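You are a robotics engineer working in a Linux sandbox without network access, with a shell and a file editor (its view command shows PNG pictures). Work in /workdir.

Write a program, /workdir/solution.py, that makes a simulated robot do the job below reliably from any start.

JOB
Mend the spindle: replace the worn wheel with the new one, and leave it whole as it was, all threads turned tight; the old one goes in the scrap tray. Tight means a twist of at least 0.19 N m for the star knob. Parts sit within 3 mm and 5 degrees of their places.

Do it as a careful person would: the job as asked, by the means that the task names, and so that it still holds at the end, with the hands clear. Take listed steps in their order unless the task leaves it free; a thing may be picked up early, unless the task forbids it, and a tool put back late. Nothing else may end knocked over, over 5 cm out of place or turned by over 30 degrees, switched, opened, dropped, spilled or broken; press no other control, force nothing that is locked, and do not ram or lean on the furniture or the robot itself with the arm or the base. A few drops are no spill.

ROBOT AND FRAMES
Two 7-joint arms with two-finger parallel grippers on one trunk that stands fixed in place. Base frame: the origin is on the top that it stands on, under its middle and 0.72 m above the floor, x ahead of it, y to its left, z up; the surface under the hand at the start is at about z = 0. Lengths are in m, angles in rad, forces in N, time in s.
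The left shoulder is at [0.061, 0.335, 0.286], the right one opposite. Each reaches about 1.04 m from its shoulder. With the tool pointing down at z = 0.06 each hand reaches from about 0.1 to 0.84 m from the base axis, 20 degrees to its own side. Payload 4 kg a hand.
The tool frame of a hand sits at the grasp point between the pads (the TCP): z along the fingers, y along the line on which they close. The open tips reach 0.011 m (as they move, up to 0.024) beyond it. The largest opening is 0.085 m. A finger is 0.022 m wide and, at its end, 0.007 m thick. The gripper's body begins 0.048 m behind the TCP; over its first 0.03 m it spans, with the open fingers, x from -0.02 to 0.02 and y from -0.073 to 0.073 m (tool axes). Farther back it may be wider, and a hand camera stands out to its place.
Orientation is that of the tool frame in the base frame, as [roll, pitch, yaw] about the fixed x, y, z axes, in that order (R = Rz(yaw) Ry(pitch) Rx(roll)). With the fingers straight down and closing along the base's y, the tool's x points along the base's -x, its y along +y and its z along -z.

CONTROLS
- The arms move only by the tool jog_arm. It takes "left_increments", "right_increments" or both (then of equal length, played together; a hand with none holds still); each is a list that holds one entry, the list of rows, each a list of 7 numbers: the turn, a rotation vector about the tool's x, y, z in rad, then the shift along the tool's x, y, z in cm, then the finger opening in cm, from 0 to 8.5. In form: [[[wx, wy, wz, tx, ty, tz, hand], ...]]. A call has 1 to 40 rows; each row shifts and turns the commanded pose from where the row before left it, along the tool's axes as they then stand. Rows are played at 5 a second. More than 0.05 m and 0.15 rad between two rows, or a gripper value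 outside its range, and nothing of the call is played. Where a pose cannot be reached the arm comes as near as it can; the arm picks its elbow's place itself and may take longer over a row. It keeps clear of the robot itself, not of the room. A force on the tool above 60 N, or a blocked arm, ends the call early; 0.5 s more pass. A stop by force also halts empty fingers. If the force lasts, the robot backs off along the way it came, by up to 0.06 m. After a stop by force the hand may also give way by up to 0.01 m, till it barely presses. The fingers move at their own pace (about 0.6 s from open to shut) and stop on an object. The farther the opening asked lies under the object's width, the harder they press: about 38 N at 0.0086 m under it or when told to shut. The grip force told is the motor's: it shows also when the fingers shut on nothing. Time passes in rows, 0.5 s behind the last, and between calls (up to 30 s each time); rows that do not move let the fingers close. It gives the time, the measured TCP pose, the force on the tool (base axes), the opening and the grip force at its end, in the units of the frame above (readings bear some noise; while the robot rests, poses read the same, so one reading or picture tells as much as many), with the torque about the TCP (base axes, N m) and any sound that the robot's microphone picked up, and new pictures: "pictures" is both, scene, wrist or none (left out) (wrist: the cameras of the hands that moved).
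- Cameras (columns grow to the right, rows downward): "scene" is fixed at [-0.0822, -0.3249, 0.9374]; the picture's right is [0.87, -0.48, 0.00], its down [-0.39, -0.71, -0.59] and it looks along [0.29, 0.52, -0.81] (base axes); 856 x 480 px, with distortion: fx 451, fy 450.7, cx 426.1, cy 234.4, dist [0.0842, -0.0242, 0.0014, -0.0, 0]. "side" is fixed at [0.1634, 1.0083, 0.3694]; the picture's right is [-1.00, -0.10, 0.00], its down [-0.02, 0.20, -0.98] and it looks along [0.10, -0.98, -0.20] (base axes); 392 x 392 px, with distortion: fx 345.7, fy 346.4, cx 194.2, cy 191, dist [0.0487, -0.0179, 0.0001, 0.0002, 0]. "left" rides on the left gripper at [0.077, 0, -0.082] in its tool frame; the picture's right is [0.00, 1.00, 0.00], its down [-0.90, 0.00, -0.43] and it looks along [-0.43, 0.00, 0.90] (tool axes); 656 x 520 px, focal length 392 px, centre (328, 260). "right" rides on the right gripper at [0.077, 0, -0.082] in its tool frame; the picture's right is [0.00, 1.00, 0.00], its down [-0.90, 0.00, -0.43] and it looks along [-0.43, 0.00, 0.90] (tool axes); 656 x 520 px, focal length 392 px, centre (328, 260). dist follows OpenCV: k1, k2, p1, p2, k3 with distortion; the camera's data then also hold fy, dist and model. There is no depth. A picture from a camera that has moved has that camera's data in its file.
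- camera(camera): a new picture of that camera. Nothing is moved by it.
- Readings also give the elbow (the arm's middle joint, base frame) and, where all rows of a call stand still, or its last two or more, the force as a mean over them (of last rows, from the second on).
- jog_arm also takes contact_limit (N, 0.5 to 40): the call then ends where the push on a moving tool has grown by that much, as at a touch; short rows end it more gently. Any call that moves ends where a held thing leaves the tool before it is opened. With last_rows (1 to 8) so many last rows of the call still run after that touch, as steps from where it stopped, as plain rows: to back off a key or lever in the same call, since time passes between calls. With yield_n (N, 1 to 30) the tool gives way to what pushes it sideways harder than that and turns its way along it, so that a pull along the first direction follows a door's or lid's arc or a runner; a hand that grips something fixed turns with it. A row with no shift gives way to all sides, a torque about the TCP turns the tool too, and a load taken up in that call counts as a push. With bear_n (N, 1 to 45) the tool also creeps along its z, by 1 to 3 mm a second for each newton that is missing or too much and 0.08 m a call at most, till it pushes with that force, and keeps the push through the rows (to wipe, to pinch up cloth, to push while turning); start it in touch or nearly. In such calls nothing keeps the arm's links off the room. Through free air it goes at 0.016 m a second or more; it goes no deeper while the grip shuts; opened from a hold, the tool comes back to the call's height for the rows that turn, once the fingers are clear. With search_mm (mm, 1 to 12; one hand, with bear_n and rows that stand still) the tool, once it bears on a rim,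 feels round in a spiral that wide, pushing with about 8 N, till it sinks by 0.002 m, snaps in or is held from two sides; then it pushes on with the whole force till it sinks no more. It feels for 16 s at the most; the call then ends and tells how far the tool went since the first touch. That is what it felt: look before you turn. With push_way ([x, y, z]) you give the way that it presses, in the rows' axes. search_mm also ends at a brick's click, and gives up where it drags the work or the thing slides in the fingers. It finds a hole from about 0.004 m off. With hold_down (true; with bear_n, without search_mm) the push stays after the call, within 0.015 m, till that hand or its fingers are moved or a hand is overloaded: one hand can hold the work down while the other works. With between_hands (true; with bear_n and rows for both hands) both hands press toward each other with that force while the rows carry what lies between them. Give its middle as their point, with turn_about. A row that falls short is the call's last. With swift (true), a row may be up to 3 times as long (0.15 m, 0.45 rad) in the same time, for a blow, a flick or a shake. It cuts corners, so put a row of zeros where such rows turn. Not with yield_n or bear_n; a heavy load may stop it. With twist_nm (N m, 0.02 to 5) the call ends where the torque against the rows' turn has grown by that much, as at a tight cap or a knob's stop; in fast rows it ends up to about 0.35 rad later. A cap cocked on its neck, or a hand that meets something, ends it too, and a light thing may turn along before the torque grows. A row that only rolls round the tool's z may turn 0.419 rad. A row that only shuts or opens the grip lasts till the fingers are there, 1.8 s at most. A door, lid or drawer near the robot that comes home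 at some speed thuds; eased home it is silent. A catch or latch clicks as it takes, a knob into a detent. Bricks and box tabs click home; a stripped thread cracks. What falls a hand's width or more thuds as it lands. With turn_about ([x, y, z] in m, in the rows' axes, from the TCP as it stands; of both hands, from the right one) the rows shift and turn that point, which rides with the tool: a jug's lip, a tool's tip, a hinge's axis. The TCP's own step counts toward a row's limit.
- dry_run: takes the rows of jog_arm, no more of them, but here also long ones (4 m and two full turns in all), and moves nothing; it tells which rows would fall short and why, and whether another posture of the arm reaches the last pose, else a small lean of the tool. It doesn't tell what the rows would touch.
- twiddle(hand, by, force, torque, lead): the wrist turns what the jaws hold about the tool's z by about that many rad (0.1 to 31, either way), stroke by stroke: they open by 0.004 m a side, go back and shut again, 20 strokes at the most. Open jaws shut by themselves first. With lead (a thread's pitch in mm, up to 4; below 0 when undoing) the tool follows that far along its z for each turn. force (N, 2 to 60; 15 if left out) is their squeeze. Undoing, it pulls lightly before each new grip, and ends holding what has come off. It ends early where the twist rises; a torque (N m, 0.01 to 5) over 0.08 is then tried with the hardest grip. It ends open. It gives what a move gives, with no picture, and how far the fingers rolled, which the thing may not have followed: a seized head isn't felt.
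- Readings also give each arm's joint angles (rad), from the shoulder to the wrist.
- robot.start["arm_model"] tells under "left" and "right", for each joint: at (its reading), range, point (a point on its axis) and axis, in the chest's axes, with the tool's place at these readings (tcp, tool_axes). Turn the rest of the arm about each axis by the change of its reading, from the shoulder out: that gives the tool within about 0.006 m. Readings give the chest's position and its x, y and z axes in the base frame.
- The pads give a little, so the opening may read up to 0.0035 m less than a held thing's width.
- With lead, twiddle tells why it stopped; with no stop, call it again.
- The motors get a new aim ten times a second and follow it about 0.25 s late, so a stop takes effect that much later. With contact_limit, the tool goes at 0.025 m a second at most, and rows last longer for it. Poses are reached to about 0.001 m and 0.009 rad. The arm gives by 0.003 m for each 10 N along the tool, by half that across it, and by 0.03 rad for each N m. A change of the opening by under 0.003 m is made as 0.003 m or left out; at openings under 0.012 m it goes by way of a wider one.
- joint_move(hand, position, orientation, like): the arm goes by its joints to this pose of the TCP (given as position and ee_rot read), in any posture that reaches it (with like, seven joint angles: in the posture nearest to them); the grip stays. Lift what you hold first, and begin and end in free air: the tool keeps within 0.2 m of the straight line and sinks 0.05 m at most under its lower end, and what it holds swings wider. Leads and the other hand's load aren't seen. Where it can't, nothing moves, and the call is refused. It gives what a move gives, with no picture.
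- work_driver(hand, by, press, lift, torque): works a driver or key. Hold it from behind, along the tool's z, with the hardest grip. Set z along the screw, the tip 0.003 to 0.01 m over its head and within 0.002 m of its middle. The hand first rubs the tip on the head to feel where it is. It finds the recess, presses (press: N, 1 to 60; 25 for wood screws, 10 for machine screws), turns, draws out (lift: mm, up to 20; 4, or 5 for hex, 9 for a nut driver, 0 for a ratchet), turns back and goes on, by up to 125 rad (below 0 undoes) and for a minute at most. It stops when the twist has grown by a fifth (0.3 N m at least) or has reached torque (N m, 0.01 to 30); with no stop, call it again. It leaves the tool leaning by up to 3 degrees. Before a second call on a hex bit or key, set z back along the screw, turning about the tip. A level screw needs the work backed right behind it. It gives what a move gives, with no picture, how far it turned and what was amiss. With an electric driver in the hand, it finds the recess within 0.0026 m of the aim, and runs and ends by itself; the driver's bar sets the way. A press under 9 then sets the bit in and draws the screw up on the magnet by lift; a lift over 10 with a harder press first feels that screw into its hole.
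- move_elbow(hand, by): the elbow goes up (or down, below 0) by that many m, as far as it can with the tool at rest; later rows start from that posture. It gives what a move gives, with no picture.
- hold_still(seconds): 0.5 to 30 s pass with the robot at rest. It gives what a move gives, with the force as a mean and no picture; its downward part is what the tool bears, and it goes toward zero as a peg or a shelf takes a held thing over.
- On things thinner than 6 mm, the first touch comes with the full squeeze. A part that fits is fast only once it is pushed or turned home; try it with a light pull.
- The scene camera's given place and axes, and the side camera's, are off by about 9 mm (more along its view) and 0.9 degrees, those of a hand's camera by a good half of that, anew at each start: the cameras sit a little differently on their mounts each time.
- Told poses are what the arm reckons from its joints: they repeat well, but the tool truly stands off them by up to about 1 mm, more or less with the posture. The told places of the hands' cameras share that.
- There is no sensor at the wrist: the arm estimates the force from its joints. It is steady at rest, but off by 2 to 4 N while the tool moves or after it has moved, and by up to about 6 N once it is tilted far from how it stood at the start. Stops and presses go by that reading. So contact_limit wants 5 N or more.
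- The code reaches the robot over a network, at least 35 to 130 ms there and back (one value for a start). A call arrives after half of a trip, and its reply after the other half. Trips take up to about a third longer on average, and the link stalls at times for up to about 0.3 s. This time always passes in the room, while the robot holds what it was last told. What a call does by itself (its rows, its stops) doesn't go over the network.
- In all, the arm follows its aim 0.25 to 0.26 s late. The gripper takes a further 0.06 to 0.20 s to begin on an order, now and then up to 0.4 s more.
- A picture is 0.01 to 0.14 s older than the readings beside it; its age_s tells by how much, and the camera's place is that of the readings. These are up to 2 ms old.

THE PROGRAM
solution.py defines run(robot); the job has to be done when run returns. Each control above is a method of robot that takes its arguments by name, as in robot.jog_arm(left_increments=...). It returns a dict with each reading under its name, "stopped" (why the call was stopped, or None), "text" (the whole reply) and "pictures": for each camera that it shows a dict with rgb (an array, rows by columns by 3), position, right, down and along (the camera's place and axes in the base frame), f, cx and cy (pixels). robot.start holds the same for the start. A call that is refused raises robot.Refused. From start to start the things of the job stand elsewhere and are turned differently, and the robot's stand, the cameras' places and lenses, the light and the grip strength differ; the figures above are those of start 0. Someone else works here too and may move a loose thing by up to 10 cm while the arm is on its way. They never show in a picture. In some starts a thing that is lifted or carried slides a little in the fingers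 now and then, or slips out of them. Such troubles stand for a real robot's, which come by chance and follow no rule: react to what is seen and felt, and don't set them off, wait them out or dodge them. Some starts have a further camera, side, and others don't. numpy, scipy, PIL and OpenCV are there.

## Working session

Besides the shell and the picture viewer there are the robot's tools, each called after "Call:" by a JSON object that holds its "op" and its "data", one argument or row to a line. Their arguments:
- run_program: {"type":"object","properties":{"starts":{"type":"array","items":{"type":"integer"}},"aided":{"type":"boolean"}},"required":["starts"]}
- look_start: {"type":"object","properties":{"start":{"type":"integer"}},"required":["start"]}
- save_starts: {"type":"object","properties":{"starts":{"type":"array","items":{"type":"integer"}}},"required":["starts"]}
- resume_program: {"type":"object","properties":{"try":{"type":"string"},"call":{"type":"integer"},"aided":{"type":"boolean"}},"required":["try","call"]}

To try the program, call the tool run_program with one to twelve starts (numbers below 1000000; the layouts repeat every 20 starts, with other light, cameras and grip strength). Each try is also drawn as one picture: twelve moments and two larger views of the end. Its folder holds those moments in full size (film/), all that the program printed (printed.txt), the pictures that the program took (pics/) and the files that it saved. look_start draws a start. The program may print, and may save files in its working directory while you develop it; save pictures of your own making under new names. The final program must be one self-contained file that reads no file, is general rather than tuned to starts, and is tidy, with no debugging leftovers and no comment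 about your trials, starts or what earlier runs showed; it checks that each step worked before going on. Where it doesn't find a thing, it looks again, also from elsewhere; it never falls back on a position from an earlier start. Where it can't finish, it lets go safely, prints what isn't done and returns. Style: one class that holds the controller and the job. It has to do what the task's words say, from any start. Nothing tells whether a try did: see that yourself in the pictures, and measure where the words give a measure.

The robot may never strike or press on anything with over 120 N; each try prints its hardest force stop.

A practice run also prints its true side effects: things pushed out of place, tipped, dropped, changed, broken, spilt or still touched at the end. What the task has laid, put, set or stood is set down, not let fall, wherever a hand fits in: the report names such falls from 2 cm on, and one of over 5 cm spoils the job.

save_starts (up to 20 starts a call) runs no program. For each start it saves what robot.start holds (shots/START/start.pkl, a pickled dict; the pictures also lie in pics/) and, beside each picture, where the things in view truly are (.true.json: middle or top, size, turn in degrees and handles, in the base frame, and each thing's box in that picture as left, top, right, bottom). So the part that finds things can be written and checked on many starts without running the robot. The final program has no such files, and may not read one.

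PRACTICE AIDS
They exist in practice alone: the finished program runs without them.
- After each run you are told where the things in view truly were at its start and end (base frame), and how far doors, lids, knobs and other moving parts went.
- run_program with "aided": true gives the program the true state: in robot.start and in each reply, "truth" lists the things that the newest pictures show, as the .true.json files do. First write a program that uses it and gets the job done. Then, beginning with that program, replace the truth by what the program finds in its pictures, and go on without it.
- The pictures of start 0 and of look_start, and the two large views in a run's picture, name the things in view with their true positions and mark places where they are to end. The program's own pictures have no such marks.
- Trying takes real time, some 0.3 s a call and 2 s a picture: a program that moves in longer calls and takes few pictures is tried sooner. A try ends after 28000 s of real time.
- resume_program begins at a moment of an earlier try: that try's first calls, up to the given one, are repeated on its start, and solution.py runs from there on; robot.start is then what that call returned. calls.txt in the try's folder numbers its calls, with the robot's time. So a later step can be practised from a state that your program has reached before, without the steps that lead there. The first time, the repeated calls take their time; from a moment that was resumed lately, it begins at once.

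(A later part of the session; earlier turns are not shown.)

```bash
cd /workdir; sed -n 1,420p dev/main.py
```

```text
"""Mend the spindle: take it apart, scrap the worn wheel, fit the new one, screw it tight.

A stance is [x, y, z, yaw, tilt]: the TCP, the heading of the hand's camera side,
and the lean of the fingers about the line on which they close.
"""
from contextlib import suppress
from itertools import chain, product
from types import SimpleNamespace as Record

import cv2
import numpy as np
from scipy.optimize import least_squares
from scipy.spatial.transform import Rotation

HANDS = ('left', 'right')
UP = np.array([0.0, 0.0, 1.0])
SIDES = np.array([(1, 0), (0, 1), (-1, 0), (0, -1)])
CIRCLE = np.array([(np.cos(a), np.sin(a)) for a in np.arange(12) * np.pi / 6])
GOLDEN_ANGLE = np.pi * (3 - 5 ** 0.5)
STROKES = 48  # to a round edge
UNSEEN, TABLE, GREY, RED, YELLOW, OTHER = range(6)
TABLE_TINT = np.array([0.19, -0.24])  # log(R/G) and log(B/G) of the table, against grey

# Heights count from a part's underside.
#   profile: the radius and height of each round edge; rings: those that show sharply from above
#   dark: the bands of the profile that are dark; credible: the least score of a match in any pose
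#   waist: the height at which it is widest; seat: the height at which it rests on the spindle
#   grip and width: the TCP's height and the opening that hold it upright
#   slide: how far it can slide down in that grip before it falls
KNOB = Record(name='star knob', colour=GREY, height=0.026, radius=0.021, reversible=False,
              profile=[(0.0062, 0), (0.012, 0), (0.012, 0.009), (0.0183, 0.0125), (0.0183, 0.025),
                       (0.012, 0.026), (0.0062, 0.026)],
              rings=[(0.01205, 0.026), (0.0062, 0.026)],
              dark=(2, 3, 4), credible=0.32, waist=0.0175, seat=0.078,
              grip=0.034, width=0.040, slide=0.013)
FLANGE = Record(name='clamping flange', colour=YELLOW, height=0.013, radius=0.021, reversible=False,
                profile=[(0.00835, 0), (0.021, 0), (0.021, 0.004), (0.015, 0.004), (0.015, 0.013),
                         (0.00835, 0.013)],
                rings=[(0.01495, 0.013), (0.00835, 0.013), (0.02095, 0.004)],
                dark=(), credible=0.27, waist=0.002, seat=0.064,
                grip=0.0295, width=0.030, slide=0.007)
WORN = Record(name='worn wheel', colour=GREY, height=0.036, radius=0.027, reversible=True,
              profile=[(0.00855, 0), (0.0169, 0), (0.0265, 0), (0.0265, 0.036), (0.0169, 0.036),
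                       (0.00855, 0.036)],
              rings=[(0.0264, 0.036), (0.0169, 0.036), (0.00855, 0.036)],
              dark=(), credible=0.2, waist=0.018, seat=0.028,
              grip=0.030, width=0.054, slide=0.027)
NEW = Record(**{**vars(WORN), 'name': 'new wheel', 'colour': RED})
PARTS = (KNOB, FLANGE, WORN, NEW)

SHAFT_TOP = 0.092
THREAD_DEPTH = 0.0102
PITCH_MM = 1.75
TIGHT_NM = 0.45
PLATE_TOP, PLATE_HALF = 0.0105, np.array([0.065, 0.05])
TRAY_FLOOR = 0.004
TRAY_RIM = 0.025
LEAFLET_WIDTH, LEAFLET_DEPTH, LEAFLET_HEIGHT, LEAFLET_SLOPE = 0.42, 0.195, 0.265, 2.0

WIDE_OPEN = 0.085
CAMERA = np.array([0.077, 0.0, -0.082])  # in the tool's frame
WRIST_LENGTH, ELBOW_SWING = 0.31, 0.3
LOW, HOVER, HIGH = 0.08, 0.15, 0.40  # heights for carrying, for moving about and for looking
TOUCH_N, BUMP_N = 8, 20
SQUEEZE, PLAY = 0.012, 0.022  # how far under and over a part's width the jaws shut and open
TILT_RANGE = (-0.85, 1.15)  # how far the hand can lean with its fingertips at the table
TOPPLE = 1.25  # the greatest lean from which a part that is let go may still fall upright
LOOKOUTS = [(0.28, 0, 3.14, 0), (0.34, 0, 3.14, 0.35), (0.3, -0.17, 2.6, 0.2),
            (0.35, 0.25, 2.0, 0.2), (0.25, -0.05, 1.6, 0)]  # x, y, yaw and tilt, mirrored by hand
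ATTEMPTS = 12

CELL = 0.0025
GRID = np.stack(np.meshgrid(np.arange(-0.2, 0.8, CELL), np.arange(-0.75, 0.75, CELL),
                            indexing='ij'), axis=-1)


class SpindleMender:
    def __init__(self, robot):
        self.robot = robot
        self.reading = robot.start
        self.opening = {hand: WIDE_OPEN for hand in HANDS}
        self.mount = {hand: np.zeros(6) for hand in HANDS}  # camera corrections: turn, shift
        self.shoulder, self.spin = {}, {}
        for hand in HANDS:
            model = robot.start['arm_model'][hand]
            self.shoulder[hand] = np.add(robot.start['chest position'], model['point'][1])
            self.spin[hand] = np.sign(model['axis'][0][2])
        self.hand = self.main = 'right'  # the hand in use, and the one that works the spindle
        self.held = None
        self.table = np.zeros(GRID.shape[:2], bool)  # cells seen bare
        self.feet = [np.zeros(2)] + [shoulder[:2] for shoulder in self.shoulder.values()]
        self.top = np.any([self.around(foot, 0.08) for foot in self.feet[1:]], axis=0)  # all of it
        self.inland = self.leeway = self.inset(self.top)
        self.spindle = self.plate = self.tray = self.leaflet = None
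        self.place = {part.name: None if part is NEW else 'spindle' for part in PARTS}
        self.loose = {}  # the middle and the axis of each part that lies about
        self.failed = []  # stances in which a grip has just failed

    # ---------------------------------------------------------------- arm motion

    def tool(self):
        turn = Rotation.from_euler('xyz', self.reading[self.hand + '_ee_rot'])
        return np.array(self.reading[self.hand + '_position'], float), turn.as_matrix()

    @staticmethod
    def attitude(stance):
        return Rotation.from_euler('ZXY', [stance[3], np.pi, stance[4]]).as_matrix()

    def polar(self, xy):
        """Bearing and distance of a place from the shoulder."""
        dx, dy = np.subtract(xy[:2], self.shoulder[self.hand][:2])
        return np.arctan2(dy, dx), np.hypot(dx, dy)

    def stance(self, z=None):
        """The present stance, its yaw unwrapped as the wrist is wound; or at another height."""
        position, axes = self.tool()
        roll = self.spin[self.hand] * self.reading[self.hand + '_joint angles'][6]
        wound = self.polar(position)[0] + roll
        yaw = wound + (np.arctan2(axes[0, 1], -axes[1, 1]) - wound + np.pi) % (2 * np.pi) - np.pi
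        return np.array([*position[:2], position[2] if z is None else z, yaw,
                         np.arcsin(axes[2, 0])])

    def sweep(self, start, end, step=0.04):
        """Stances from start to end, in an arc round the shoulder."""
        start, end = np.array(start, float), np.array(end, float)
        first, last = ([*self.polar(stance), *stance[2:]] for stance in (start, end))
        arc = abs(last[0] - first[0]) * max(first[1], last[1])
        length = np.linalg.norm([arc, last[1] - first[1], last[2] - first[2]])
        count = int(max(length / step, np.linalg.norm(end[3:] - start[3:]) / 0.12)) + 1
        way = np.linspace(first, last, count + 1)[1:]
        around = np.stack([np.cos(way[:, 0]), np.sin(way[:, 0])], axis=1)
        way[:, :2] = self.shoulder[self.hand][:2] + way[:, 1:2] * around
        return list(way)

    def drawn_back(self, stance, z):
        """The stance at height z or more: straight up, or back along empty, steep fingers."""
        way = -UP if self.held or abs(stance[4]) > 0.65 else self.attitude(stance)[:, 2]
        return stance + np.r_[way * max(z - stance[2], 0) / way[2], 0, 0]

    def clearance(self):
        """The height to keep above things, so that even a load that slides down passes them."""
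        return max(0.015, self.held.part.slide + 0.005 if self.held else 0)

    def route(self, start, end, level):
        """Stances that rise from start to a level, cross above all that stands in the way and
        sink to end."""
        first, last = self.drawn_back(start, level), self.drawn_back(end, level)
        step = 0.02 if level < HOVER else 0.04
        across = np.array([first] + self.sweep(first, last, step))
        if level < HOVER:
            across[1:-1, 2] = level
        heights = across[:, 2] + [max(self.clearance() - self.headroom(s, 0.02), 0) for s in across]
        across[:, 2] = np.minimum(np.maximum.accumulate(heights),
                                  np.maximum.accumulate(heights[::-1])[::-1])
        corners = [start, *across, end]
        return [stance for a, b in zip(corners, corners[1:]) if not np.allclose(a, b)
                for stance in self.sweep(a, b, step + 0.005)]

    def rows(self, way):
        position, axes = self.tool()
        rows = []
        for stance in way:
            next_axes = self.attitude(stance)
            turn = Rotation.from_matrix(axes.T @ next_axes).as_rotvec()
            shift = axes.T @ (stance[:3] - position)
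            rows.append([float(v) for v in (*turn, *shift * 100, self.opening[self.hand] * 100)])
            position, axes = stance[:3], next_axes
        return rows

    def wrist(self, stance):
        """Where the wrist is, as seen from the shoulder."""
        return stance[:3] - WRIST_LENGTH * self.attitude(stance)[:, 2] - self.shoulder[self.hand]

    def in_reach(self, stance):
        return 0.26 < np.linalg.norm(self.wrist(stance)) < 0.715

    def can_follow(self, way):
        rows = self.rows(way[::-(len(way) // 40 + 1)][::-1])
        try:
            return not rows or 'fall short' not in self.robot.dry_run(
                **{self.hand + '_increments': [rows]})['text']
        except self.robot.Refused:
            return False

    def way_to(self, stance, slack=0.0):
        """A way to a stance, with that much reach to spare round it, or None. Loads go low."""
        spare = [stance + [*(slack * side), 0, 0, 0] for side in SIDES if slack]
        for level in (LOW, HOVER) if self.held else (HOVER,):
            way = self.route(self.stance(), stance, level)
            if not any(map(self.near_other_hand, way)) and self.can_follow(way + spare):
                return way
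        return None

    def can_go(self, stance, slack=0.0):
        return (self.in_reach(stance) and self.over_table(stance)
                and self.way_to(stance, slack) is not None)

    def elbow_room(self, elbow=None):
        """How far the elbow is from the leaflet and from the table's far and side edges, where
        walls may stand."""
        elbow = np.array(self.reading[self.hand + '_elbow']) if elbow is None else elbow
        room = self.leeway[self.cells(elbow)]
        if self.leaflet:
            back, aside = (elbow[:2] - self.leaflet.foot) @ self.leaflet.axes.T
            gaps = [min(elbow[2], LEAFLET_HEIGHT) / LEAFLET_SLOPE - back,
                    abs(aside) - self.leaflet.half, elbow[2] - LEAFLET_HEIGHT]
            room = min(room, np.linalg.norm(np.maximum(gaps, 0)))
        return room

    def jog(self, rows, **options):
        """Plays rows, watching the elbow in between; returns why they were stopped, or None."""
        while rows:
            if self.elbow_room() < 0.12:
                with suppress(self.robot.Refused):
                    self.reading = self.robot.move_elbow(hand=self.hand, by=0.15)
            leaning = self.tool()[1][2, 2] > -0.98 or np.abs(rows)[:, :2].sum() > 0.2
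            count = max(int((self.elbow_room() - 0.06) / (0.08 if leaning else 0.03)), 2)
            count = 40 if options else count
            self.reading = self.robot.jog_arm(
                **{self.hand + '_increments': [rows[:count]]}, pictures='none', **options)
            if self.reading['stopped']:
                return self.reading['stopped']
            rows = rows[count:]
        return None

    def follow(self, way, **options):
        """Moves along a way that should be free, and checks that the hand got to its end."""
        if way:
            stop = self.jog(self.rows(way), **options)
            if stop or np.linalg.norm(self.tool()[0] - way[-1][:3]) > 0.01:
                raise RuntimeError(f'the {self.hand} hand stopped on its way: {stop or "no reach"}')

    def travel(self, stance):
        self.follow(self.way_to(stance) or self.route(self.stance(), stance, HOVER))

    def shift(self, stance, step=0.03, **options):
        self.follow(self.sweep(self.stance(), stance, step), **options)

    def settle(self, stance):
        """Brings the hand exactly to a stance close by; the arm overshoots very short steps."""
        for _ in range(4):
            position, axes = self.tool()
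            askew = Rotation.from_matrix(axes.T @ self.attitude(stance)).magnitude()
            miss = position - stance[:3]
            if np.linalg.norm(miss) < 0.0003 and askew < 0.005:
                break
            self.shift(stance + [*(0.5 * miss * (np.linalg.norm(miss) < 0.0015)), 0, 0], 0.02)

    def feel_to(self, stance):
        """Moves gently toward a stance till it touches something; returns the height reached."""
        self.jog(self.rows(self.sweep(self.stance(), stance, 0.005)), contact_limit=TOUCH_N)
        return self.tool()[0][2]

    def rise(self, z=HOVER, step=0.03):
        """Draws the hand up from the work; aslant if the robot or something else hinders that."""
        for slant in (0, 0), self.tool()[1][:2, 2] * -1.2, *0.3 * SIDES:
            start = self.stance()
            way = self.sweep(start, start + (z - start[2]) * np.r_[slant, 1, 0, 0], step)
            if start[2] > z - 0.005 or (self.can_follow(way) and not self.jog(
                    self.rows(way), contact_limit=BUMP_N)):
                return
            if self.held:
                self.check_hold()
        raise RuntimeError(f'the {self.hand} hand does not get clear of the work')

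    def row(self, roll=0.0, advance=0.0):
        """A row that only turns about the fingers or moves along them."""
        return [0.0, 0.0, roll, 0.0, 0.0, advance * 100, self.opening[self.hand] * 100]

    def set_jaws(self, opening):
        self.opening[self.hand] = min(opening, WIDE_OPEN)
        self.jog([self.row()] * 2)

    def jaws_span(self, width):
        return abs(self.reading[self.hand + '_grip_width'] - width) < 0.006

    def check_hold(self):
        if not self.jaws_span(self.held.width):
            raise RuntimeError(f'the {self.held.part.name} has left the fingers')

    def use(self, hand):
        """Changes hands, with the other one out of the way."""
        if hand != self.hand:
            self.travel(self.home())
            self.hand = hand

    def home(self):
        """A stance high up, as far to the hand's own side as the table goes."""
        shoulder = self.shoulder[self.hand]
        for bearing in np.sign(shoulder[1]) * np.arange(0.6, -0.9, -0.1):
            ahead = np.array([np.cos(bearing), np.sin(bearing)])
            home = np.array([*(shoulder[:2] + 0.3 * ahead), HIGH, bearing, 0.0])
            if self.over_table(home):
                break
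        return home

    def go_home(self):
        """Parks the hand with its joints mid-range, so that it has room to move from there."""
        self.jog(self.rows(self.sweep(self.stance(), self.stance(HIGH) * [1, 1, 1, 1, 0])))
        if self.tool()[0][2] < 0.75 * HIGH:
            raise RuntimeError(f'the {self.hand} hand does not get clear of the table')
        home = self.home()
        try:
            self.reading = self.robot.joint_move(
                hand=self.hand, position=home[:3].tolist(),
                orientation=Rotation.from_matrix(self.attitude(home)).as_euler('xyz').tolist(),
                like=[float(self.spin[self.hand] * home[3]), 0.0, 0.0, 1.5, 0.0, 1.6, 0.0])
        except self.robot.Refused:
            self.travel(home)

    # ---------------------------------------------------------------- room for the hand

    def hand_points(self, stance):
        """Points on the fingers, the gripper, its camera, the wrist and the load."""
        half = (self.held.width if self.held else self.opening[self.hand]) / 2
        finger = [(half - 0.008, 0.021), (half + 0.007, 0.021), (half + 0.014, -0.005),
                  (half + 0.026, -0.028), (0.073, -0.048), (0.04, -0.048), (0.015, -0.048)]
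        body = [(0.04, -0.065), (0.068, -0.075), (0.093, -0.09), (-0.04, -0.08), (-0.06, -0.1)]
        points = [(x, side * y, z) for y, z in finger for side in (-1, 1) for x in (-0.012, 0.012)]
        points += [(x, y, z) for y in np.linspace(-0.045, 0.045, 5) for x, z in body]
        points += [(*xy, z) for xy in 0.06 * CIRCLE for z in np.arange(-0.36, -0.12, 0.035)]
        if self.held:
            points += list(self.ring_points(self.held.part.profile, self.held.offset[None],
                                            self.held.axis[None], 12).reshape(-1, 3))
        return stance[:3] + np.array(points) @ self.attitude(stance).T

    @staticmethod
    def sag(part, rise):
        """How far a part reaches below its middle when its axis has that upward component."""
        return np.max([radius * np.sqrt(abs(1 - rise ** 2)) - (height - part.height / 2) * rise
                       for radius, height in part.profile], axis=0)

    @staticmethod
    def within(box, xy, inset=0.0):
        return np.all(abs((xy - box.centre) @ box.axes.T) < box.half - inset, axis=-1)

    def ground(self, xy, margin=0.0, apart_from=None):
        """The height of what stands at each of some places, with all things widened by margin."""
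        columns = [(pose.middle[:2], pose.radius, pose.top)
                   for name, pose in self.loose.items() if name != apart_from]
        if self.spindle is not None:
            columns += [(self.spindle, 0.018, SHAFT_TOP), (self.spindle, 0.021, NEW.seat)]
            columns += [(self.spindle, part.radius, part.seat + part.height)
                        for part in PARTS if self.place[part.name] == 'spindle']
        layers = [height * (np.linalg.norm(xy - centre, axis=-1) < radius + margin)
                  for centre, radius, height in columns]
        if self.plate:
            layers.append(PLATE_TOP * self.within(self.plate, xy, -margin))
        if self.tray:
            inside = self.within(self.tray, xy, 0.009 + margin)
            layers.append(np.where(inside, TRAY_FLOOR, TRAY_RIM)
                          * self.within(self.tray, xy, -0.003 - margin))
        if self.leaflet:
            back, aside = ((xy - self.leaflet.foot) @ self.leaflet.axes.T).T
            layers.append(np.minimum(LEAFLET_SLOPE * (back + margin), LEAFLET_HEIGHT + margin)
                          * (abs(aside) < self.leaflet.half + margin)
                          * (back < LEAFLET_DEPTH + margin))
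        return np.max([np.zeros(len(xy)), *layers], axis=0)

    def headroom(self, stance, margin, apart_from=None):
        """How far the hand stands above the things on the table, these widened by margin."""
        points = self.hand_points(stance)
        return np.min(points[:, 2] - self.ground(points[:, :2], margin, apart_from))

    @staticmethod
    def cells(xy):
        index = np.round((np.asarray(xy)[..., :2] - GRID[0, 0]) / CELL).astype(int)
        return tuple(np.moveaxis(np.clip(index, 0, np.subtract(GRID.shape[:2], 1)), -1, 0))

    @staticmethod
    def inset(mask):
        """For each cell, its distance from the mask's border."""
        return cv2.distanceTransform(mask.astype(np.uint8), cv2.DIST_L2, 5) * CELL

    @staticmethod
    def around(xy, radius):
        return np.linalg.norm(GRID - xy[:2], axis=-1) < radius

    def over_table(self, stance):
        """Whether the whole hand is over the top, and so clear of any wall behind it."""
        return np.all(self.inland[self.cells(self.hand_points(stance))] > 0.02)

    def near_other_hand(self, stance):
        """Whether the hand would come close to the other one, which hangs parked."""
        parked = self.reading[HANDS[self.hand == 'left'] + '_position']
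        gaps = self.hand_points(stance) - parked
        return np.any((np.linalg.norm(gaps[:, :2], axis=1) < 0.115) & (gaps[:, 2] > -0.05))

    def elbow_cost(self, stance):
        """The elbow swings out and down as the fingers lean sideways, at worst into something;
        and it folds up as the wrist nears the shoulder."""
        wrist = self.wrist(stance)
        ahead, aside = Rotation.from_euler('z', np.arctan2(wrist[1], wrist[0])).as_matrix().T[:2]
        lean = self.attitude(stance)[:, 2] @ aside
        swing = np.clip(lean / 0.35, -1, 1)
        elbow = ELBOW_SWING * (ahead - swing * aside + np.sqrt(1 - swing ** 2) * UP)
        return (3 * abs(lean) + 12 * (self.elbow_room(self.shoulder[self.hand] + elbow) < 0.08)
                + 30 * max(0.31 - np.linalg.norm(wrist), 0))

    def stances_at(self, point, offset, tilt, yaws=None, apart_from=None):
        """Stances that bring the tool's point offset to a point, or a little above it where the
        hand needs the room; each with a cost for being cramped or twisted, the cheapest first."""
        bearing = self.polar(point)[0]
        twists = (np.linspace(-2.1, 2.1, 15) if yaws is None
                  else (np.array(yaws) - bearing + np.pi) % (2 * np.pi) - np.pi)
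        options = []
        for twist in twists[abs(twists) < 2.6]:
            stance = np.array([*point, bearing + twist, tilt])
            stance[:3] -= self.attitude(stance) @ offset
            lift = max(0.0, 0.003 - self.headroom(stance, 0.0, apart_from))
            stance[2] += lift
            if lift < 0.014 and self.in_reach(stance) and self.over_table(stance):
                cramped = sum(self.headroom(stance, m, apart_from) < 0.002 for m in (0.01, 0.025))
                cost = 0.3 * abs(twist) + cramped + 100 * lift + self.elbow_cost(stance)
                options.append(Record(stance=stance, cost=cost, lift=lift))
        return sorted(options, key=lambda option: option.cost)

    # ---------------------------------------------------------------- pictures

    def view_of(self, picture):
```

```bash
cd /workdir; sed -n 420,900p dev/main.py
```

```text
    def view_of(self, picture):
        """A picture with its camera, each pixel's colour class, and its edges."""
        rgb = picture['rgb'].astype(np.float32)
        view = Record(origin=np.array(picture['position'], float),
                      axes=np.array([picture[key] for key in ('right', 'down', 'along')], float),
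                      focal=np.array([picture['f'], picture.get('fy', picture['f'])]),
                      centre=np.array([picture['cx'], picture['cy']]),
                      dist=picture.get('dist', (0, 0)), mount=np.zeros(6),
                      shade=cv2.GaussianBlur(np.sqrt(rgb), (0, 0), 0.8))
        logs = np.log(cv2.GaussianBlur(rgb, (0, 0), 1.2) + 1)
        tint = logs[..., [0, 2]] - logs[..., [1]]
        # The camera's colour cast is the one under which both grey and the table are common.
        counts = np.histogram2d(*tint[::2, ::2].reshape(-1, 2).T, 200, [(-1, 1)] * 2)[0]
        counts = cv2.GaussianBlur(counts, (0, 0), 2.5)
        paired = counts * np.roll(counts, np.round(-100 * TABLE_TINT).astype(int), axis=(0, 1))
        tint -= (np.array(np.unravel_index(paired.argmax(), paired.shape)) + 0.5) / 100 - 1
        classes = {TABLE: np.linalg.norm(tint - TABLE_TINT, axis=-1) < 0.13,
                   GREY: np.linalg.norm(tint, axis=-1) < 0.17,
                   YELLOW: tint[..., 1] < -0.48,
                   RED: tint[..., 0] > 0.38}
        view.colour = np.select(list(classes.values()), list(classes), OTHER)
        return view

    def look(self):
        """A view from the camera of the hand in use, without the fingers and what they hold."""
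        view = self.view_of(self.robot.camera(camera=self.hand)['pictures'][self.hand])
        view.mount = self.mount[self.hand]
        rows, columns = np.indices(view.colour.shape)
        if self.held or self.opening[self.hand] < WIDE_OPEN:
            view.colour[rows > (240 if self.held else 285)] = UNSEEN
        view.colour[(rows > 285) & (abs(columns - view.centre[0]) > 105)] = UNSEEN
        return view

    @staticmethod
    def project(view, points):
        """Pixels of points in the base frame; far off the picture for those outside its view."""
        local = (points - view.origin) @ view.axes.T - view.mount[3:]
        local = local @ Rotation.from_rotvec(view.mount[:3]).as_matrix()
        flat = local[..., :2] / np.maximum(local[..., 2:], 1e-6)
        square = np.minimum(np.sum(flat ** 2, axis=-1, keepdims=True), 1.7)
        flat *= 1 + view.dist[0] * square + view.dist[1] * square ** 2
        return np.clip(flat * view.focal + view.centre, -1e4, 1e4)

    @staticmethod
    def sample(image, pixels, how=cv2.INTER_LINEAR):
        return cv2.remap(image, pixels.astype(np.float32), None, how)

    def plan(self, view, z):
        """The colour classes of a view, laid on the grid at height z, without the robot's feet
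        and the leaflet."""
        colour = view.colour.astype(np.uint8)
        solids = [[(*xy, h) for xy in foot + 0.065 * CIRCLE for h in (0, 0.12)]
                  for foot in self.feet]
        if self.leaflet:
            solids.append([(*(self.leaflet.foot + [back, aside] @ self.leaflet.axes), h)
                           for aside in np.linspace(-1, 1, 9) * (self.leaflet.half + 0.005)
                           for h in np.linspace(0, LEAFLET_HEIGHT, 9)
                           for back in [h / LEAFLET_SLOPE - 0.005]])
        for solid in solids:
            ahead = np.array(solid)[(solid - view.origin) @ view.axes[2] > 0.03]
            if len(ahead):
                outline = cv2.convexHull(self.project(view, ahead).astype(np.int32))
                cv2.fillConvexPoly(colour, outline, UNSEEN)
        points = np.dstack([GRID, np.full(GRID.shape[:2], z)])
        return self.sample(colour, self.project(view, points), cv2.INTER_NEAREST)

    @staticmethod
    def patches(mask, trim=3):
        """The connected patches of a mask, the largest first."""
        mask = cv2.morphologyEx(mask.astype(np.uint8), cv2.MORPH_OPEN, np.ones((trim, trim)))
        count, labels, stats, _ = cv2.connectedComponentsWithStats(mask)
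        order = sorted(range(1, count), key=lambda k: -stats[k, cv2.CC_STAT_AREA])
        return [labels == k for k in order[:15]]

    def islands(self, view, z, colour, grounds=(TABLE,)):
        """The boxes round the patches of one colour that lie on such ground."""
        plan = self.plan(view, z)
        for patch in self.patches((plan == colour) & self.top):
            shore = (self.inset(~patch) > 0.008) & (self.inset(~patch) < 0.018)
            if np.mean(np.isin(plan[shore], grounds)) > 0.35:
                centre, size, angle = cv2.minAreaRect(GRID[patch].astype(np.float32))
                axes = Rotation.from_euler('z', angle, degrees=True).as_matrix()[:2, :2].T
                yield Record(centre=np.array(centre), axes=axes, half=np.array(size) / 2)

    def note_table(self, view):
        """Adds the bare table that a view shows to the map of the top."""
        for patch in self.patches(self.plan(view, 0.0) == TABLE, 5):
            if patch.sum() * CELL ** 2 > 0.01:
                self.table |= patch
        outline = cv2.convexHull(np.argwhere(self.table | self.top)[:, ::-1].astype(np.int32))
        self.top = cv2.fillConvexPoly(np.zeros(self.top.shape, np.uint8), outline, 1) > 0
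        self.inland = self.inset(self.top)
        self.leeway = self.inset(np.maximum.accumulate(self.top[::-1])[::-1])

    def find_spindle(self, view):
        """The spindle stands on a grey plate, with the knob's bright ring over the brass flange."""
        for box in self.islands(view, 0.01, GREY):
            if 0.04 < min(box.half) and max(box.half) < 0.11:
                found = self.measure(view, KNOB, box.centre, KNOB.seat, 0.04)
                if found is not None and np.any(
                        self.plan(view, FLANGE.seat)[self.around(found, 0.03)] == YELLOW):
                    return found[:2]
        return None

    def find_plate(self):
        """The plate under the spindle is turned so that it covers the least bare table."""
        bare = GRID[self.table & self.around(self.spindle, 0.1)]
        boxes = [Record(centre=self.spindle, axes=np.array([(c, s), (-s, c)]), half=PLATE_HALF)
                 for c, s in ((np.cos(a), np.sin(a)) for a in np.arange(0, np.pi, 0.03))]
        return min(boxes, key=lambda box: self.within(box, bare, -0.005).sum())

    def find_leaflet(self, views):
        """The leaflet is the large grey patch; it leans back from the edge facing the spindle."""
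        self.leaflet = None
        grey = np.any([self.plan(view, 0.0) == GREY for view in views], axis=0)
        patches = self.patches(grey & (self.inland > 0.03) & ~self.table
                               & ~self.around(self.spindle, 0.09))
        if not patches or patches[0].sum() * CELL ** 2 < 0.015:
            return None
        points = GRID[patches[0]]
        corners = cv2.approxPolyDP(cv2.convexHull(points.astype(np.float32)), 0.008, True)[:, 0]
        edges = []
        for a, b in zip(corners, np.roll(corners, -1, axis=0)):
            length = np.linalg.norm(b - a)
            aside = (b - a) / length
            back = np.array([aside[1], -aside[0]])
            back *= np.sign(back @ (points.mean(axis=0) - a))
            facing = back @ (a - self.spindle) / np.linalg.norm((a + b) / 2 - self.spindle)
            edges.append(Record(foot=(a + b) / 2, axes=np.array([back, aside]),
                                half=max(length / 2, LEAFLET_WIDTH - length / 2),
                                front=facing * length))
        return max(edges, key=lambda edge: edge.front)

    def find_tray(self, view):
        return next((box for box in self.islands(view, TRAY_RIM, YELLOW)
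                     if 0.05 < min(box.half) < 0.067 and 0.06 < max(box.half) < 0.077), None)

    def find_loose(self, view, part):
        """The place of a part that lies somewhere on the table or in the tray, or None."""
        others = [pose.middle[:2] for name, pose in self.loose.items() if name != part.name]
        others.append(self.spindle)
        for box in self.islands(view, part.height / 2, part.colour, (TABLE, YELLOW)):
            if (0.5 < max(box.half) / part.radius < 1.7 and min(box.half) > 0.3 * part.radius
                    and self.inland[self.cells(box.centre)] > 0.04
                    and all(np.linalg.norm(xy - box.centre) > 0.045 for xy in others)):
                return box.centre
        return None

    # ---------------------------------------------------------------- fitting round edges

    @staticmethod
    def ring_points(rings, bases, axes, count):
        """Points round each of a part's rings, for each of several poses."""
        first = np.cross(axes, [0.6, 0.8, 0.01])
        first /= np.linalg.norm(first, axis=-1, keepdims=True)
        angles = np.linspace(0, 2 * np.pi, count, endpoint=False)[:, None]
        spokes = np.cos(angles) * first[:, None] + np.sin(angles) * np.cross(axes, first)[:, None]
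        return np.stack([(bases + height * axes)[:, None] + radius * spokes
                         for radius, height in rings], axis=1)

    def outline(self, view, part, bases, axes):
        """Pixels and normals along a part's rings, for each of several poses."""
        pixels = self.project(view, self.ring_points(part.rings, bases, axes, 36))
        along = np.roll(pixels, 1, axis=2) - np.roll(pixels, -1, axis=2)
        normals = along[..., ::-1] * [1, -1] / (np.linalg.norm(along, axis=-1)[..., None] + 1e-9)
        return pixels.reshape(len(bases), -1, 2), normals.reshape(len(bases), -1, 2)

    @staticmethod
    def doubled(vectors):
        """Vectors at twice their angle and the square of their length: opposite ones agree."""
        x, y = np.moveaxis(vectors, -1, 0)
        return np.stack([x * x - y * y, 2 * x * y], axis=-1)

    def grain(self, view, faint):
        """The doubled normal of the edge at each pixel; short where the edge is faint."""
        smooth = cv2.GaussianBlur(view.shade, (0, 0), 1.0)
        slopes = np.stack([cv2.Sobel(smooth, cv2.CV_32F, *order) / 8
                           for order in ((1, 0), (0, 1))], axis=-1)
        strength = np.sum(slopes ** 2, axis=(2, 3)) + faint
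        return self.doubled(slopes).sum(axis=2) / strength[..., None]

    def edges_near(self, view, pixels, normals):
        """The clearest edge across an outline near each of its points, and whether there is any."""
        steps = np.arange(-4, 4.1, 0.5)
        profile = self.sample(view.shade, pixels[:, None] + steps[:, None] * normals[:, None])
        slope = np.linalg.norm(profile[:, 2:] - profile[:, :-2], axis=-1)
        steps = steps[1:-1]
        best = np.clip(np.argmax(slope * np.exp(-(steps / 3.5) ** 2), axis=1), 1, len(steps) - 2)
        before, peak, after = (slope[np.arange(len(best)), best + k] for k in (-1, 0, 1))
        fine = np.clip(0.5 * (before - after) / np.minimum(before - 2 * peak + after, -1e-6), -1, 1)
        inside = np.all((pixels > 5) & (pixels < np.subtract(view.shade.shape[1::-1], 6)), axis=1)
        return pixels + (steps[best] + 0.5 * fine)[:, None] * normals, inside & (peak > 0.25)

    def fit(self, view, part, pose_of, guesses, spread):
        """Picks the best of the guessed parameters of a part's pose and refines them on its edges.

        spread says how far each may stray from the middle guess where the picture leaves it open.
        """
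        pixels, normals = self.outline(view, part, *pose_of(guesses))
        agreement = self.sample(self.grain(view, 0.05), pixels) * self.doubled(normals)
        values = guesses[np.argmax(np.sum(agreement, axis=(1, 2)))]
        expected = np.median(guesses, axis=0)

        def traced(values):
            return [a[0] for a in self.outline(view, part, *pose_of(values[None]))]

        def gaps(values):
            return np.sum((traced(values)[0] - edges) * normals, axis=1)

        for slack in (3.0, 2.0, 1.0, 0.7, 0.7):
            pixels, normals = traced(values)
            edges, clear = self.edges_near(view, pixels, normals)
            weights = clear / np.hypot(1, gaps(values) / slack)
            values = least_squares(lambda v: np.r_[weights * gaps(v), (v - expected) / spread],
                                   values, x_scale=spread).x
        good = clear & (abs(gaps(values)) < 1.0)
        return Record(values=values, share=good.mean(), edges=edges, normals=normals, good=good)

    @staticmethod
    def upright(places):
        return places, np.tile(UP, (len(places), 1))

    @staticmethod
    def lattice(*axes):
        return np.stack(np.meshgrid(*axes, indexing='ij'), axis=-1).reshape(-1, len(axes))

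    def fit_upright(self, view, part, xy, base, within, height_spread=1e-4):
        step = 1.5 * np.linalg.norm([*xy, base] - view.origin) / view.focal[0]
        across = np.linspace(-within, within, 2 * int(within / step) + 1)
        guesses = self.lattice(across + xy[0], across + xy[1], [base])
        return self.fit(view, part, self.upright, guesses, np.array([0.1, 0.1, height_spread]))

    def measure(self, view, part, xy, base, within):
        """The underside's middle of an upright part near xy, or None if it isn't there."""
        fit = self.fit_upright(view, part, xy, base, within, 1e-4 if view.mount.any() else 0.003)
        return fit.values if fit.share > 0.55 else None

    def fit_height(self, view, part, xy, lowest, highest):
        """Fits how high an upright part is on the plumb line through xy."""
        guesses = self.lattice([-0.0007, 0, 0.0007], [-0.0007, 0, 0.0007],
                               np.arange(lowest, highest, 0.0005)) + [*xy, 0]
        return self.fit(view, part, self.upright, guesses, np.array([0.0002, 0.0002, 0.1]))

    def held_base(self):
        """The middle of the held part's underside."""
        position, axes = self.tool()
        return position + axes @ self.held.offset

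    def note_grip(self):
        """Learns how an upright part sits in the fingers while it still stands at its height."""
        *xy, base = self.held_base()
        fit = self.fit_upright(self.look(), self.held.part, xy, base, 0.003)
        position, axes = self.tool()
        if fit.share > 0.4:
            self.held.offset = axes.T @ (fit.values - position)

    def note_slide(self):
        """Checks that the part is still held, and sees how far it has slid down in the fingers.
        Returns that, or None if the picture doesn't tell."""
        self.check_hold()
        part, (*xy, base) = self.held.part, self.held_base()
        fit = self.fit_height(self.look(), part, xy, base - part.slide - 0.002, base + 0.002)
        if fit.share < 0.4:
            return None
        self.held.offset += self.tool()[1][2] * (fit.values[2] - base)
        return base - fit.values[2]

    # ---------------------------------------------------------------- matching tumbled parts

    def strokes(self, view, part, middle, axes):
        """Short strokes along a part's edges and flanks, for each of several axes: their two ends
        in pixels, and whether they show."""
        bases = middle - axes * part.height / 2
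        ray = (view.origin - middle) / np.linalg.norm(view.origin - middle)
        rings = self.ring_points(part.profile, bases, axes, STROKES)
        lines = [(rings, np.roll(rings, 1, axis=2))]
        spoke = np.cross(axes, ray)
        spoke /= np.linalg.norm(spoke, axis=-1, keepdims=True)
        for (radius, bottom), (upper, top) in zip(part.profile, part.profile[1:]):
            for side in (-radius, radius) if radius == upper else ():
                flank = np.linspace(bases + bottom * axes, bases + top * axes, 13, axis=1)
                flank += side * spoke[:, None]
                lines.append((flank[:, 1:], flank[:, :-1]))
        ends = np.concatenate([np.reshape(line, (2, len(axes), -1, 3)) for line in lines], axis=2)
        sight = np.array([ends[0] - bases[:, None] + k * ray for k in (0.001, 0.003, 0.007, 0.012)])
        height = np.sum(sight * axes[:, None], axis=-1)
        solid = 0.99 * np.interp(height, *np.transpose(part.profile)[::-1], left=0, right=0)
        hidden = np.any(np.sum(sight ** 2, axis=-1) - height ** 2 < solid ** 2, axis=0)
        return self.project(view, ends), ~hidden

    def likeness(self, view, part, middles, axes):
        """How well a view shows a part's edges and colour, for each pair of an axis and a middle;
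        and for each axis the length of the edges that should show, in mm."""
        centre = middles.mean(axis=(0, 1))
        origin = self.project(view, centre)
        scale = 0.001 * view.focal[0] / (view.axes[2] @ (centre - view.origin))
        spots = (self.project(view, middles) - origin) / scale
        ends, shows = self.strokes(view, part, centre, axes)
        ends = (ends - origin) / scale
        half, reach = int(abs(ends).max()) + 8, int(abs(spots).max()) + 2
        across = np.arange(-half - reach, half + reach + 1)
        evidence = np.dstack([-self.grain(view, 0.3), view.colour == part.colour,
                              -2 * np.log(view.shade.mean(axis=-1) + 1)])
        evidence = self.sample(cv2.GaussianBlur(evidence, (0, 0), 1.5),
                               origin + scale * np.dstack(np.meshgrid(across, across)))
        runs = (ends[1] - ends[0]) * shows[..., None]
        lengths = np.linalg.norm(runs, axis=-1, keepdims=True)
        scores = []
        for axis, cells, weights in zip(axes, np.round(ends.mean(axis=0) + half).astype(np.int32),
                                        self.doubled(runs) / (lengths + 1e-9)):
            stencil = np.zeros((2 * half + 1, 2 * half + 1, 4), np.float32)
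            faces_away = bool(axis @ (centre - view.origin) > 0)
            for band in sorted(range(len(part.profile) - 1), reverse=faces_away):
                hull = cv2.convexHull(cells[STROKES * band:STROKES * (band + 2)])
                cv2.fillConvexPoly(stencil, hull, (0, 0, 1, int(band in part.dark)))
            stencil -= cv2.GaussianBlur(stencil, (0, 0), 3)
            np.add.at(stencil[..., :2], (cells[:, 1], cells[:, 0]), weights)
            scores.append(self.sample(cv2.matchTemplate(evidence, stencil, cv2.TM_CCORR),
                                      spots + reach))
        return np.array(scores), lengths.sum(axis=1)[..., None]

    def match(self, views, part, middle):
        """The middle and the axis at which views show a part near a point best, and how well."""
        axis = UP
        for wide, deep, step, count, cone in [(0.036, 0.022, 0.002, 200, -2),
                                              (0.008, 0.012, 0.001, 600, -2),
                                              (0.003, 0.003, 0.0005, 8000, 0.97)]:
            across, up = (np.arange(-size, size + step / 2, step) for size in (wide, deep))
            middles = middle + self.lattice(across, across, up).reshape(-1, len(up), 3)
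            rise, turn = np.linspace(-1, 1, count), np.arange(count) * GOLDEN_ANGLE
            axes = np.c_[np.sqrt(1 - rise ** 2)[:, None] * np.c_[np.cos(turn), np.sin(turn)], rise]
            axes = axes[(axes @ axis > cone) & (rise > (-0.2 if part.reversible else -2))]
            scores, lengths = map(sum, zip(*(self.likeness(view, part, middles, axes)
                                             for view in views)))
            lowest = middles[..., 2] - self.sag(part, axes[:, 2])[:, None, None]
            support = self.ground(middles[:, 0, :2], part.radius)[:, None]
            possible = (lowest > -0.005) & (lowest < support + 0.005)
            for pose in self.loose.values():
                possible &= np.linalg.norm(middles - pose.middle, axis=-1) > 0.015
            scores = np.where(possible, scores - 0.15 * lengths, 0)
            best, *where = np.unravel_index(scores.argmax(), scores.shape)
            middle, axis = middles[tuple(where)], axes[best]
        return middle, axis, scores.max() / lengths[best].item()

    # ---------------------------------------------------------------- finding things

    def lookouts(self, hands=HANDS):
        """Views of the table from high up, from one place after another."""
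        for hand in sorted(hands, key=lambda hand: hand != self.hand):
            side = np.sign(self.shoulder[hand][1])
            for x, y, yaw, tilt in LOOKOUTS:
                self.use(hand)
                stance = np.array([x, side * y, HIGH, -side * yaw, tilt])
                if self.can_go(stance):
                    with suppress(RuntimeError):
                        self.travel(stance)
                    yield self.look()

    def survey(self):
        """Finds the leaflet, the spindle, the tray and the new wheel."""
        views = []
        self.table = np.zeros_like(self.table)
        for view in self.lookouts():
            views.append(view)
            self.note_table(view)
            if self.spindle is None:
                self.spindle = self.find_spindle(view)
            if len(views) < 2 or self.spindle is None:
                continue
            self.plate = self.find_plate()
            self.leaflet = self.find_leaflet(views)
            self.tray = self.first_in(views, self.find_tray)
            wheel = self.first_in(views, lambda view: self.find_loose(view, NEW))
            if self.tray and wheel is not None:
                self.put_on_map(NEW, np.r_[wheel, 0.0])
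                return
        raise RuntimeError('the spindle, the tray or the new wheel is nowhere to be seen')

    @staticmethod
    def first_in(views, finder):
        return next((found for found in map(finder, views) if found is not None), None)

    def put_on_map(self, part, base, axis=None):
        """Notes where a part lies about; without an axis it stands upright."""
        tumbled, axis = axis is not None, UP if axis is None else axis
        middle = base + axis * part.height / 2
        self.loose[part.name] = Record(
            base=base, middle=middle, axis=axis, tumbled=tumbled,
            radius=part.radius + 0.004 * tumbled, top=middle[2] + self.sag(part, -axis[2]))
        self.place[part.name] = 'tray' if self.within(self.tray, middle[:2], 0.015) else 'table'

    def choose_main_hand(self):
        """The hand that is best placed for the spindle, and if possible for the tray and wheel."""
        def awkwardness(hand):
            far = [np.linalg.norm(xy - self.shoulder[hand][:2])
                   for xy in (self.spindle, self.tray.centre, self.loose[NEW.name].base[:2])]
            return (abs(far[0] - 0.42) + 5 * (not 0.29 < far[0] < 0.6)
                    + sum(not 0.27 < distance < 0.66 for distance in far[1:]))
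        self.main = min(HANDS, key=awkwardness)

    def calibrate(self, hand):
        """Views the knob from several sides, to find both the spindle's axis and how the camera
        really sits on the hand."""
        self.use(hand)
        bearing = self.polar(self.spindle)[0]
        sightings = []
        for z, twist, aside in [(0.27, 0, 0), (0.22, -1.6, 0.04), (0.125, -1.6, 0),
                                (0.22, 1.6, -0.04), (0.125, 1.6, 0), (0.19, 0, 0), (0.115, 0, 0)]:
            stance = np.array([*self.spindle, z, bearing + twist, 0.0])
            stance[:3] += aside * self.attitude(stance)[:, 1]
            if not self.can_go(stance):
                continue
            self.travel(stance)
            view = self.look()
            fit = self.fit_upright(view, KNOB, self.spindle, KNOB.seat, 0.018, 0.01)
            if fit.share > 0.55:
                sightings.append((view, fit))
                if len(sightings) == 1:
                    self.spindle = fit.values[:2]
        if len(sightings) < 4:
            raise RuntimeError('the star knob could not be made out')
        spread = np.array([0.01] * 3 + [0.005] * 3 + [0.1, 0.1, 0.001])
        expected = np.array([0] * 6 + [*self.spindle, KNOB.seat])

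        def gaps(values):
            parts = [(values - expected) / spread]
            for view, fit in sightings:
                view.mount = values[:6]
                pixels = self.outline(view, KNOB, *self.upright(values[None, 6:]))[0][0]
                parts.append(0.3 * np.sum((pixels - fit.edges) * fit.normals, axis=1)[fit.good])
            return np.concatenate(parts)

        values = least_squares(gaps, expected, x_scale=spread).x
        # The last view is from where parts are put on, so what it still errs by cancels there.
        view = sightings[-1][0]
        view.mount = self.mount[self.hand] = values[:6]
        self.spindle = self.fit_upright(view, KNOB, values[6:8], KNOB.seat, 0.003).values[:2]

    def at_spindle(self, z):
        return np.array([*self.spindle, z, self.polar(self.spindle)[0], 0.0])

    def height_on_spindle(self, part):
        """How far above its seat the hand's camera sees a part on the spindle, or None."""
        view = self.look()
        fits = [self.fit_height(view, part, self.spindle, part.seat - 0.003, SHAFT_TOP + 0.003)]
        if part is not KNOB:  # it has some play on the shaft
            fits.append(self.fit_upright(view, part, self.spindle, part.seat, 0.002))
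        fit = max(fits, key=lambda fit: fit.share)
        if fit.share > 0.45 and np.linalg.norm(fit.values[:2] - self.spindle) < 0.003:
            return fit.values[2] - part.seat
        return None

    def inspect_spindle(self, part):
        self.use(self.main)
        self.travel(self.at_spindle(HOVER))
        return self.height_on_spindle(part)

    def overlook(self, xy):
        """A view of a place and what is round it, past whatever the hand holds; or None."""
        for height in (0.25, 0.19):
            for option in self.stances_at(np.r_[xy, 0.0], np.array([0.04, 0, height]), 0.0)[:4]:
                if self.can_go(option.stance):
                    self.travel(option.stance)
                    return self.look()
        return None

    def locate_tray(self):
        view = self.overlook(self.tray.centre)
        for view in chain([view] if view else [], self.lookouts([self.hand])):
            tray = self.find_tray(view)
            if tray:
                self.tray = tray
                return

    def views_round(self, point):
        """Close, slanting views of a point from several sides, by whichever hand can get them."""
        def awkwardness(hand):
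            far = np.linalg.norm((point - self.shoulder[hand])[:2])
            return abs(far - 0.42) + 0.1 * (hand != self.hand) + (not self.mount[hand].any())

        offsets = np.array([(-0.06, 0, 0.14), (-0.02, 0.09, 0.16), (-0.02, -0.09, 0.16)])
```

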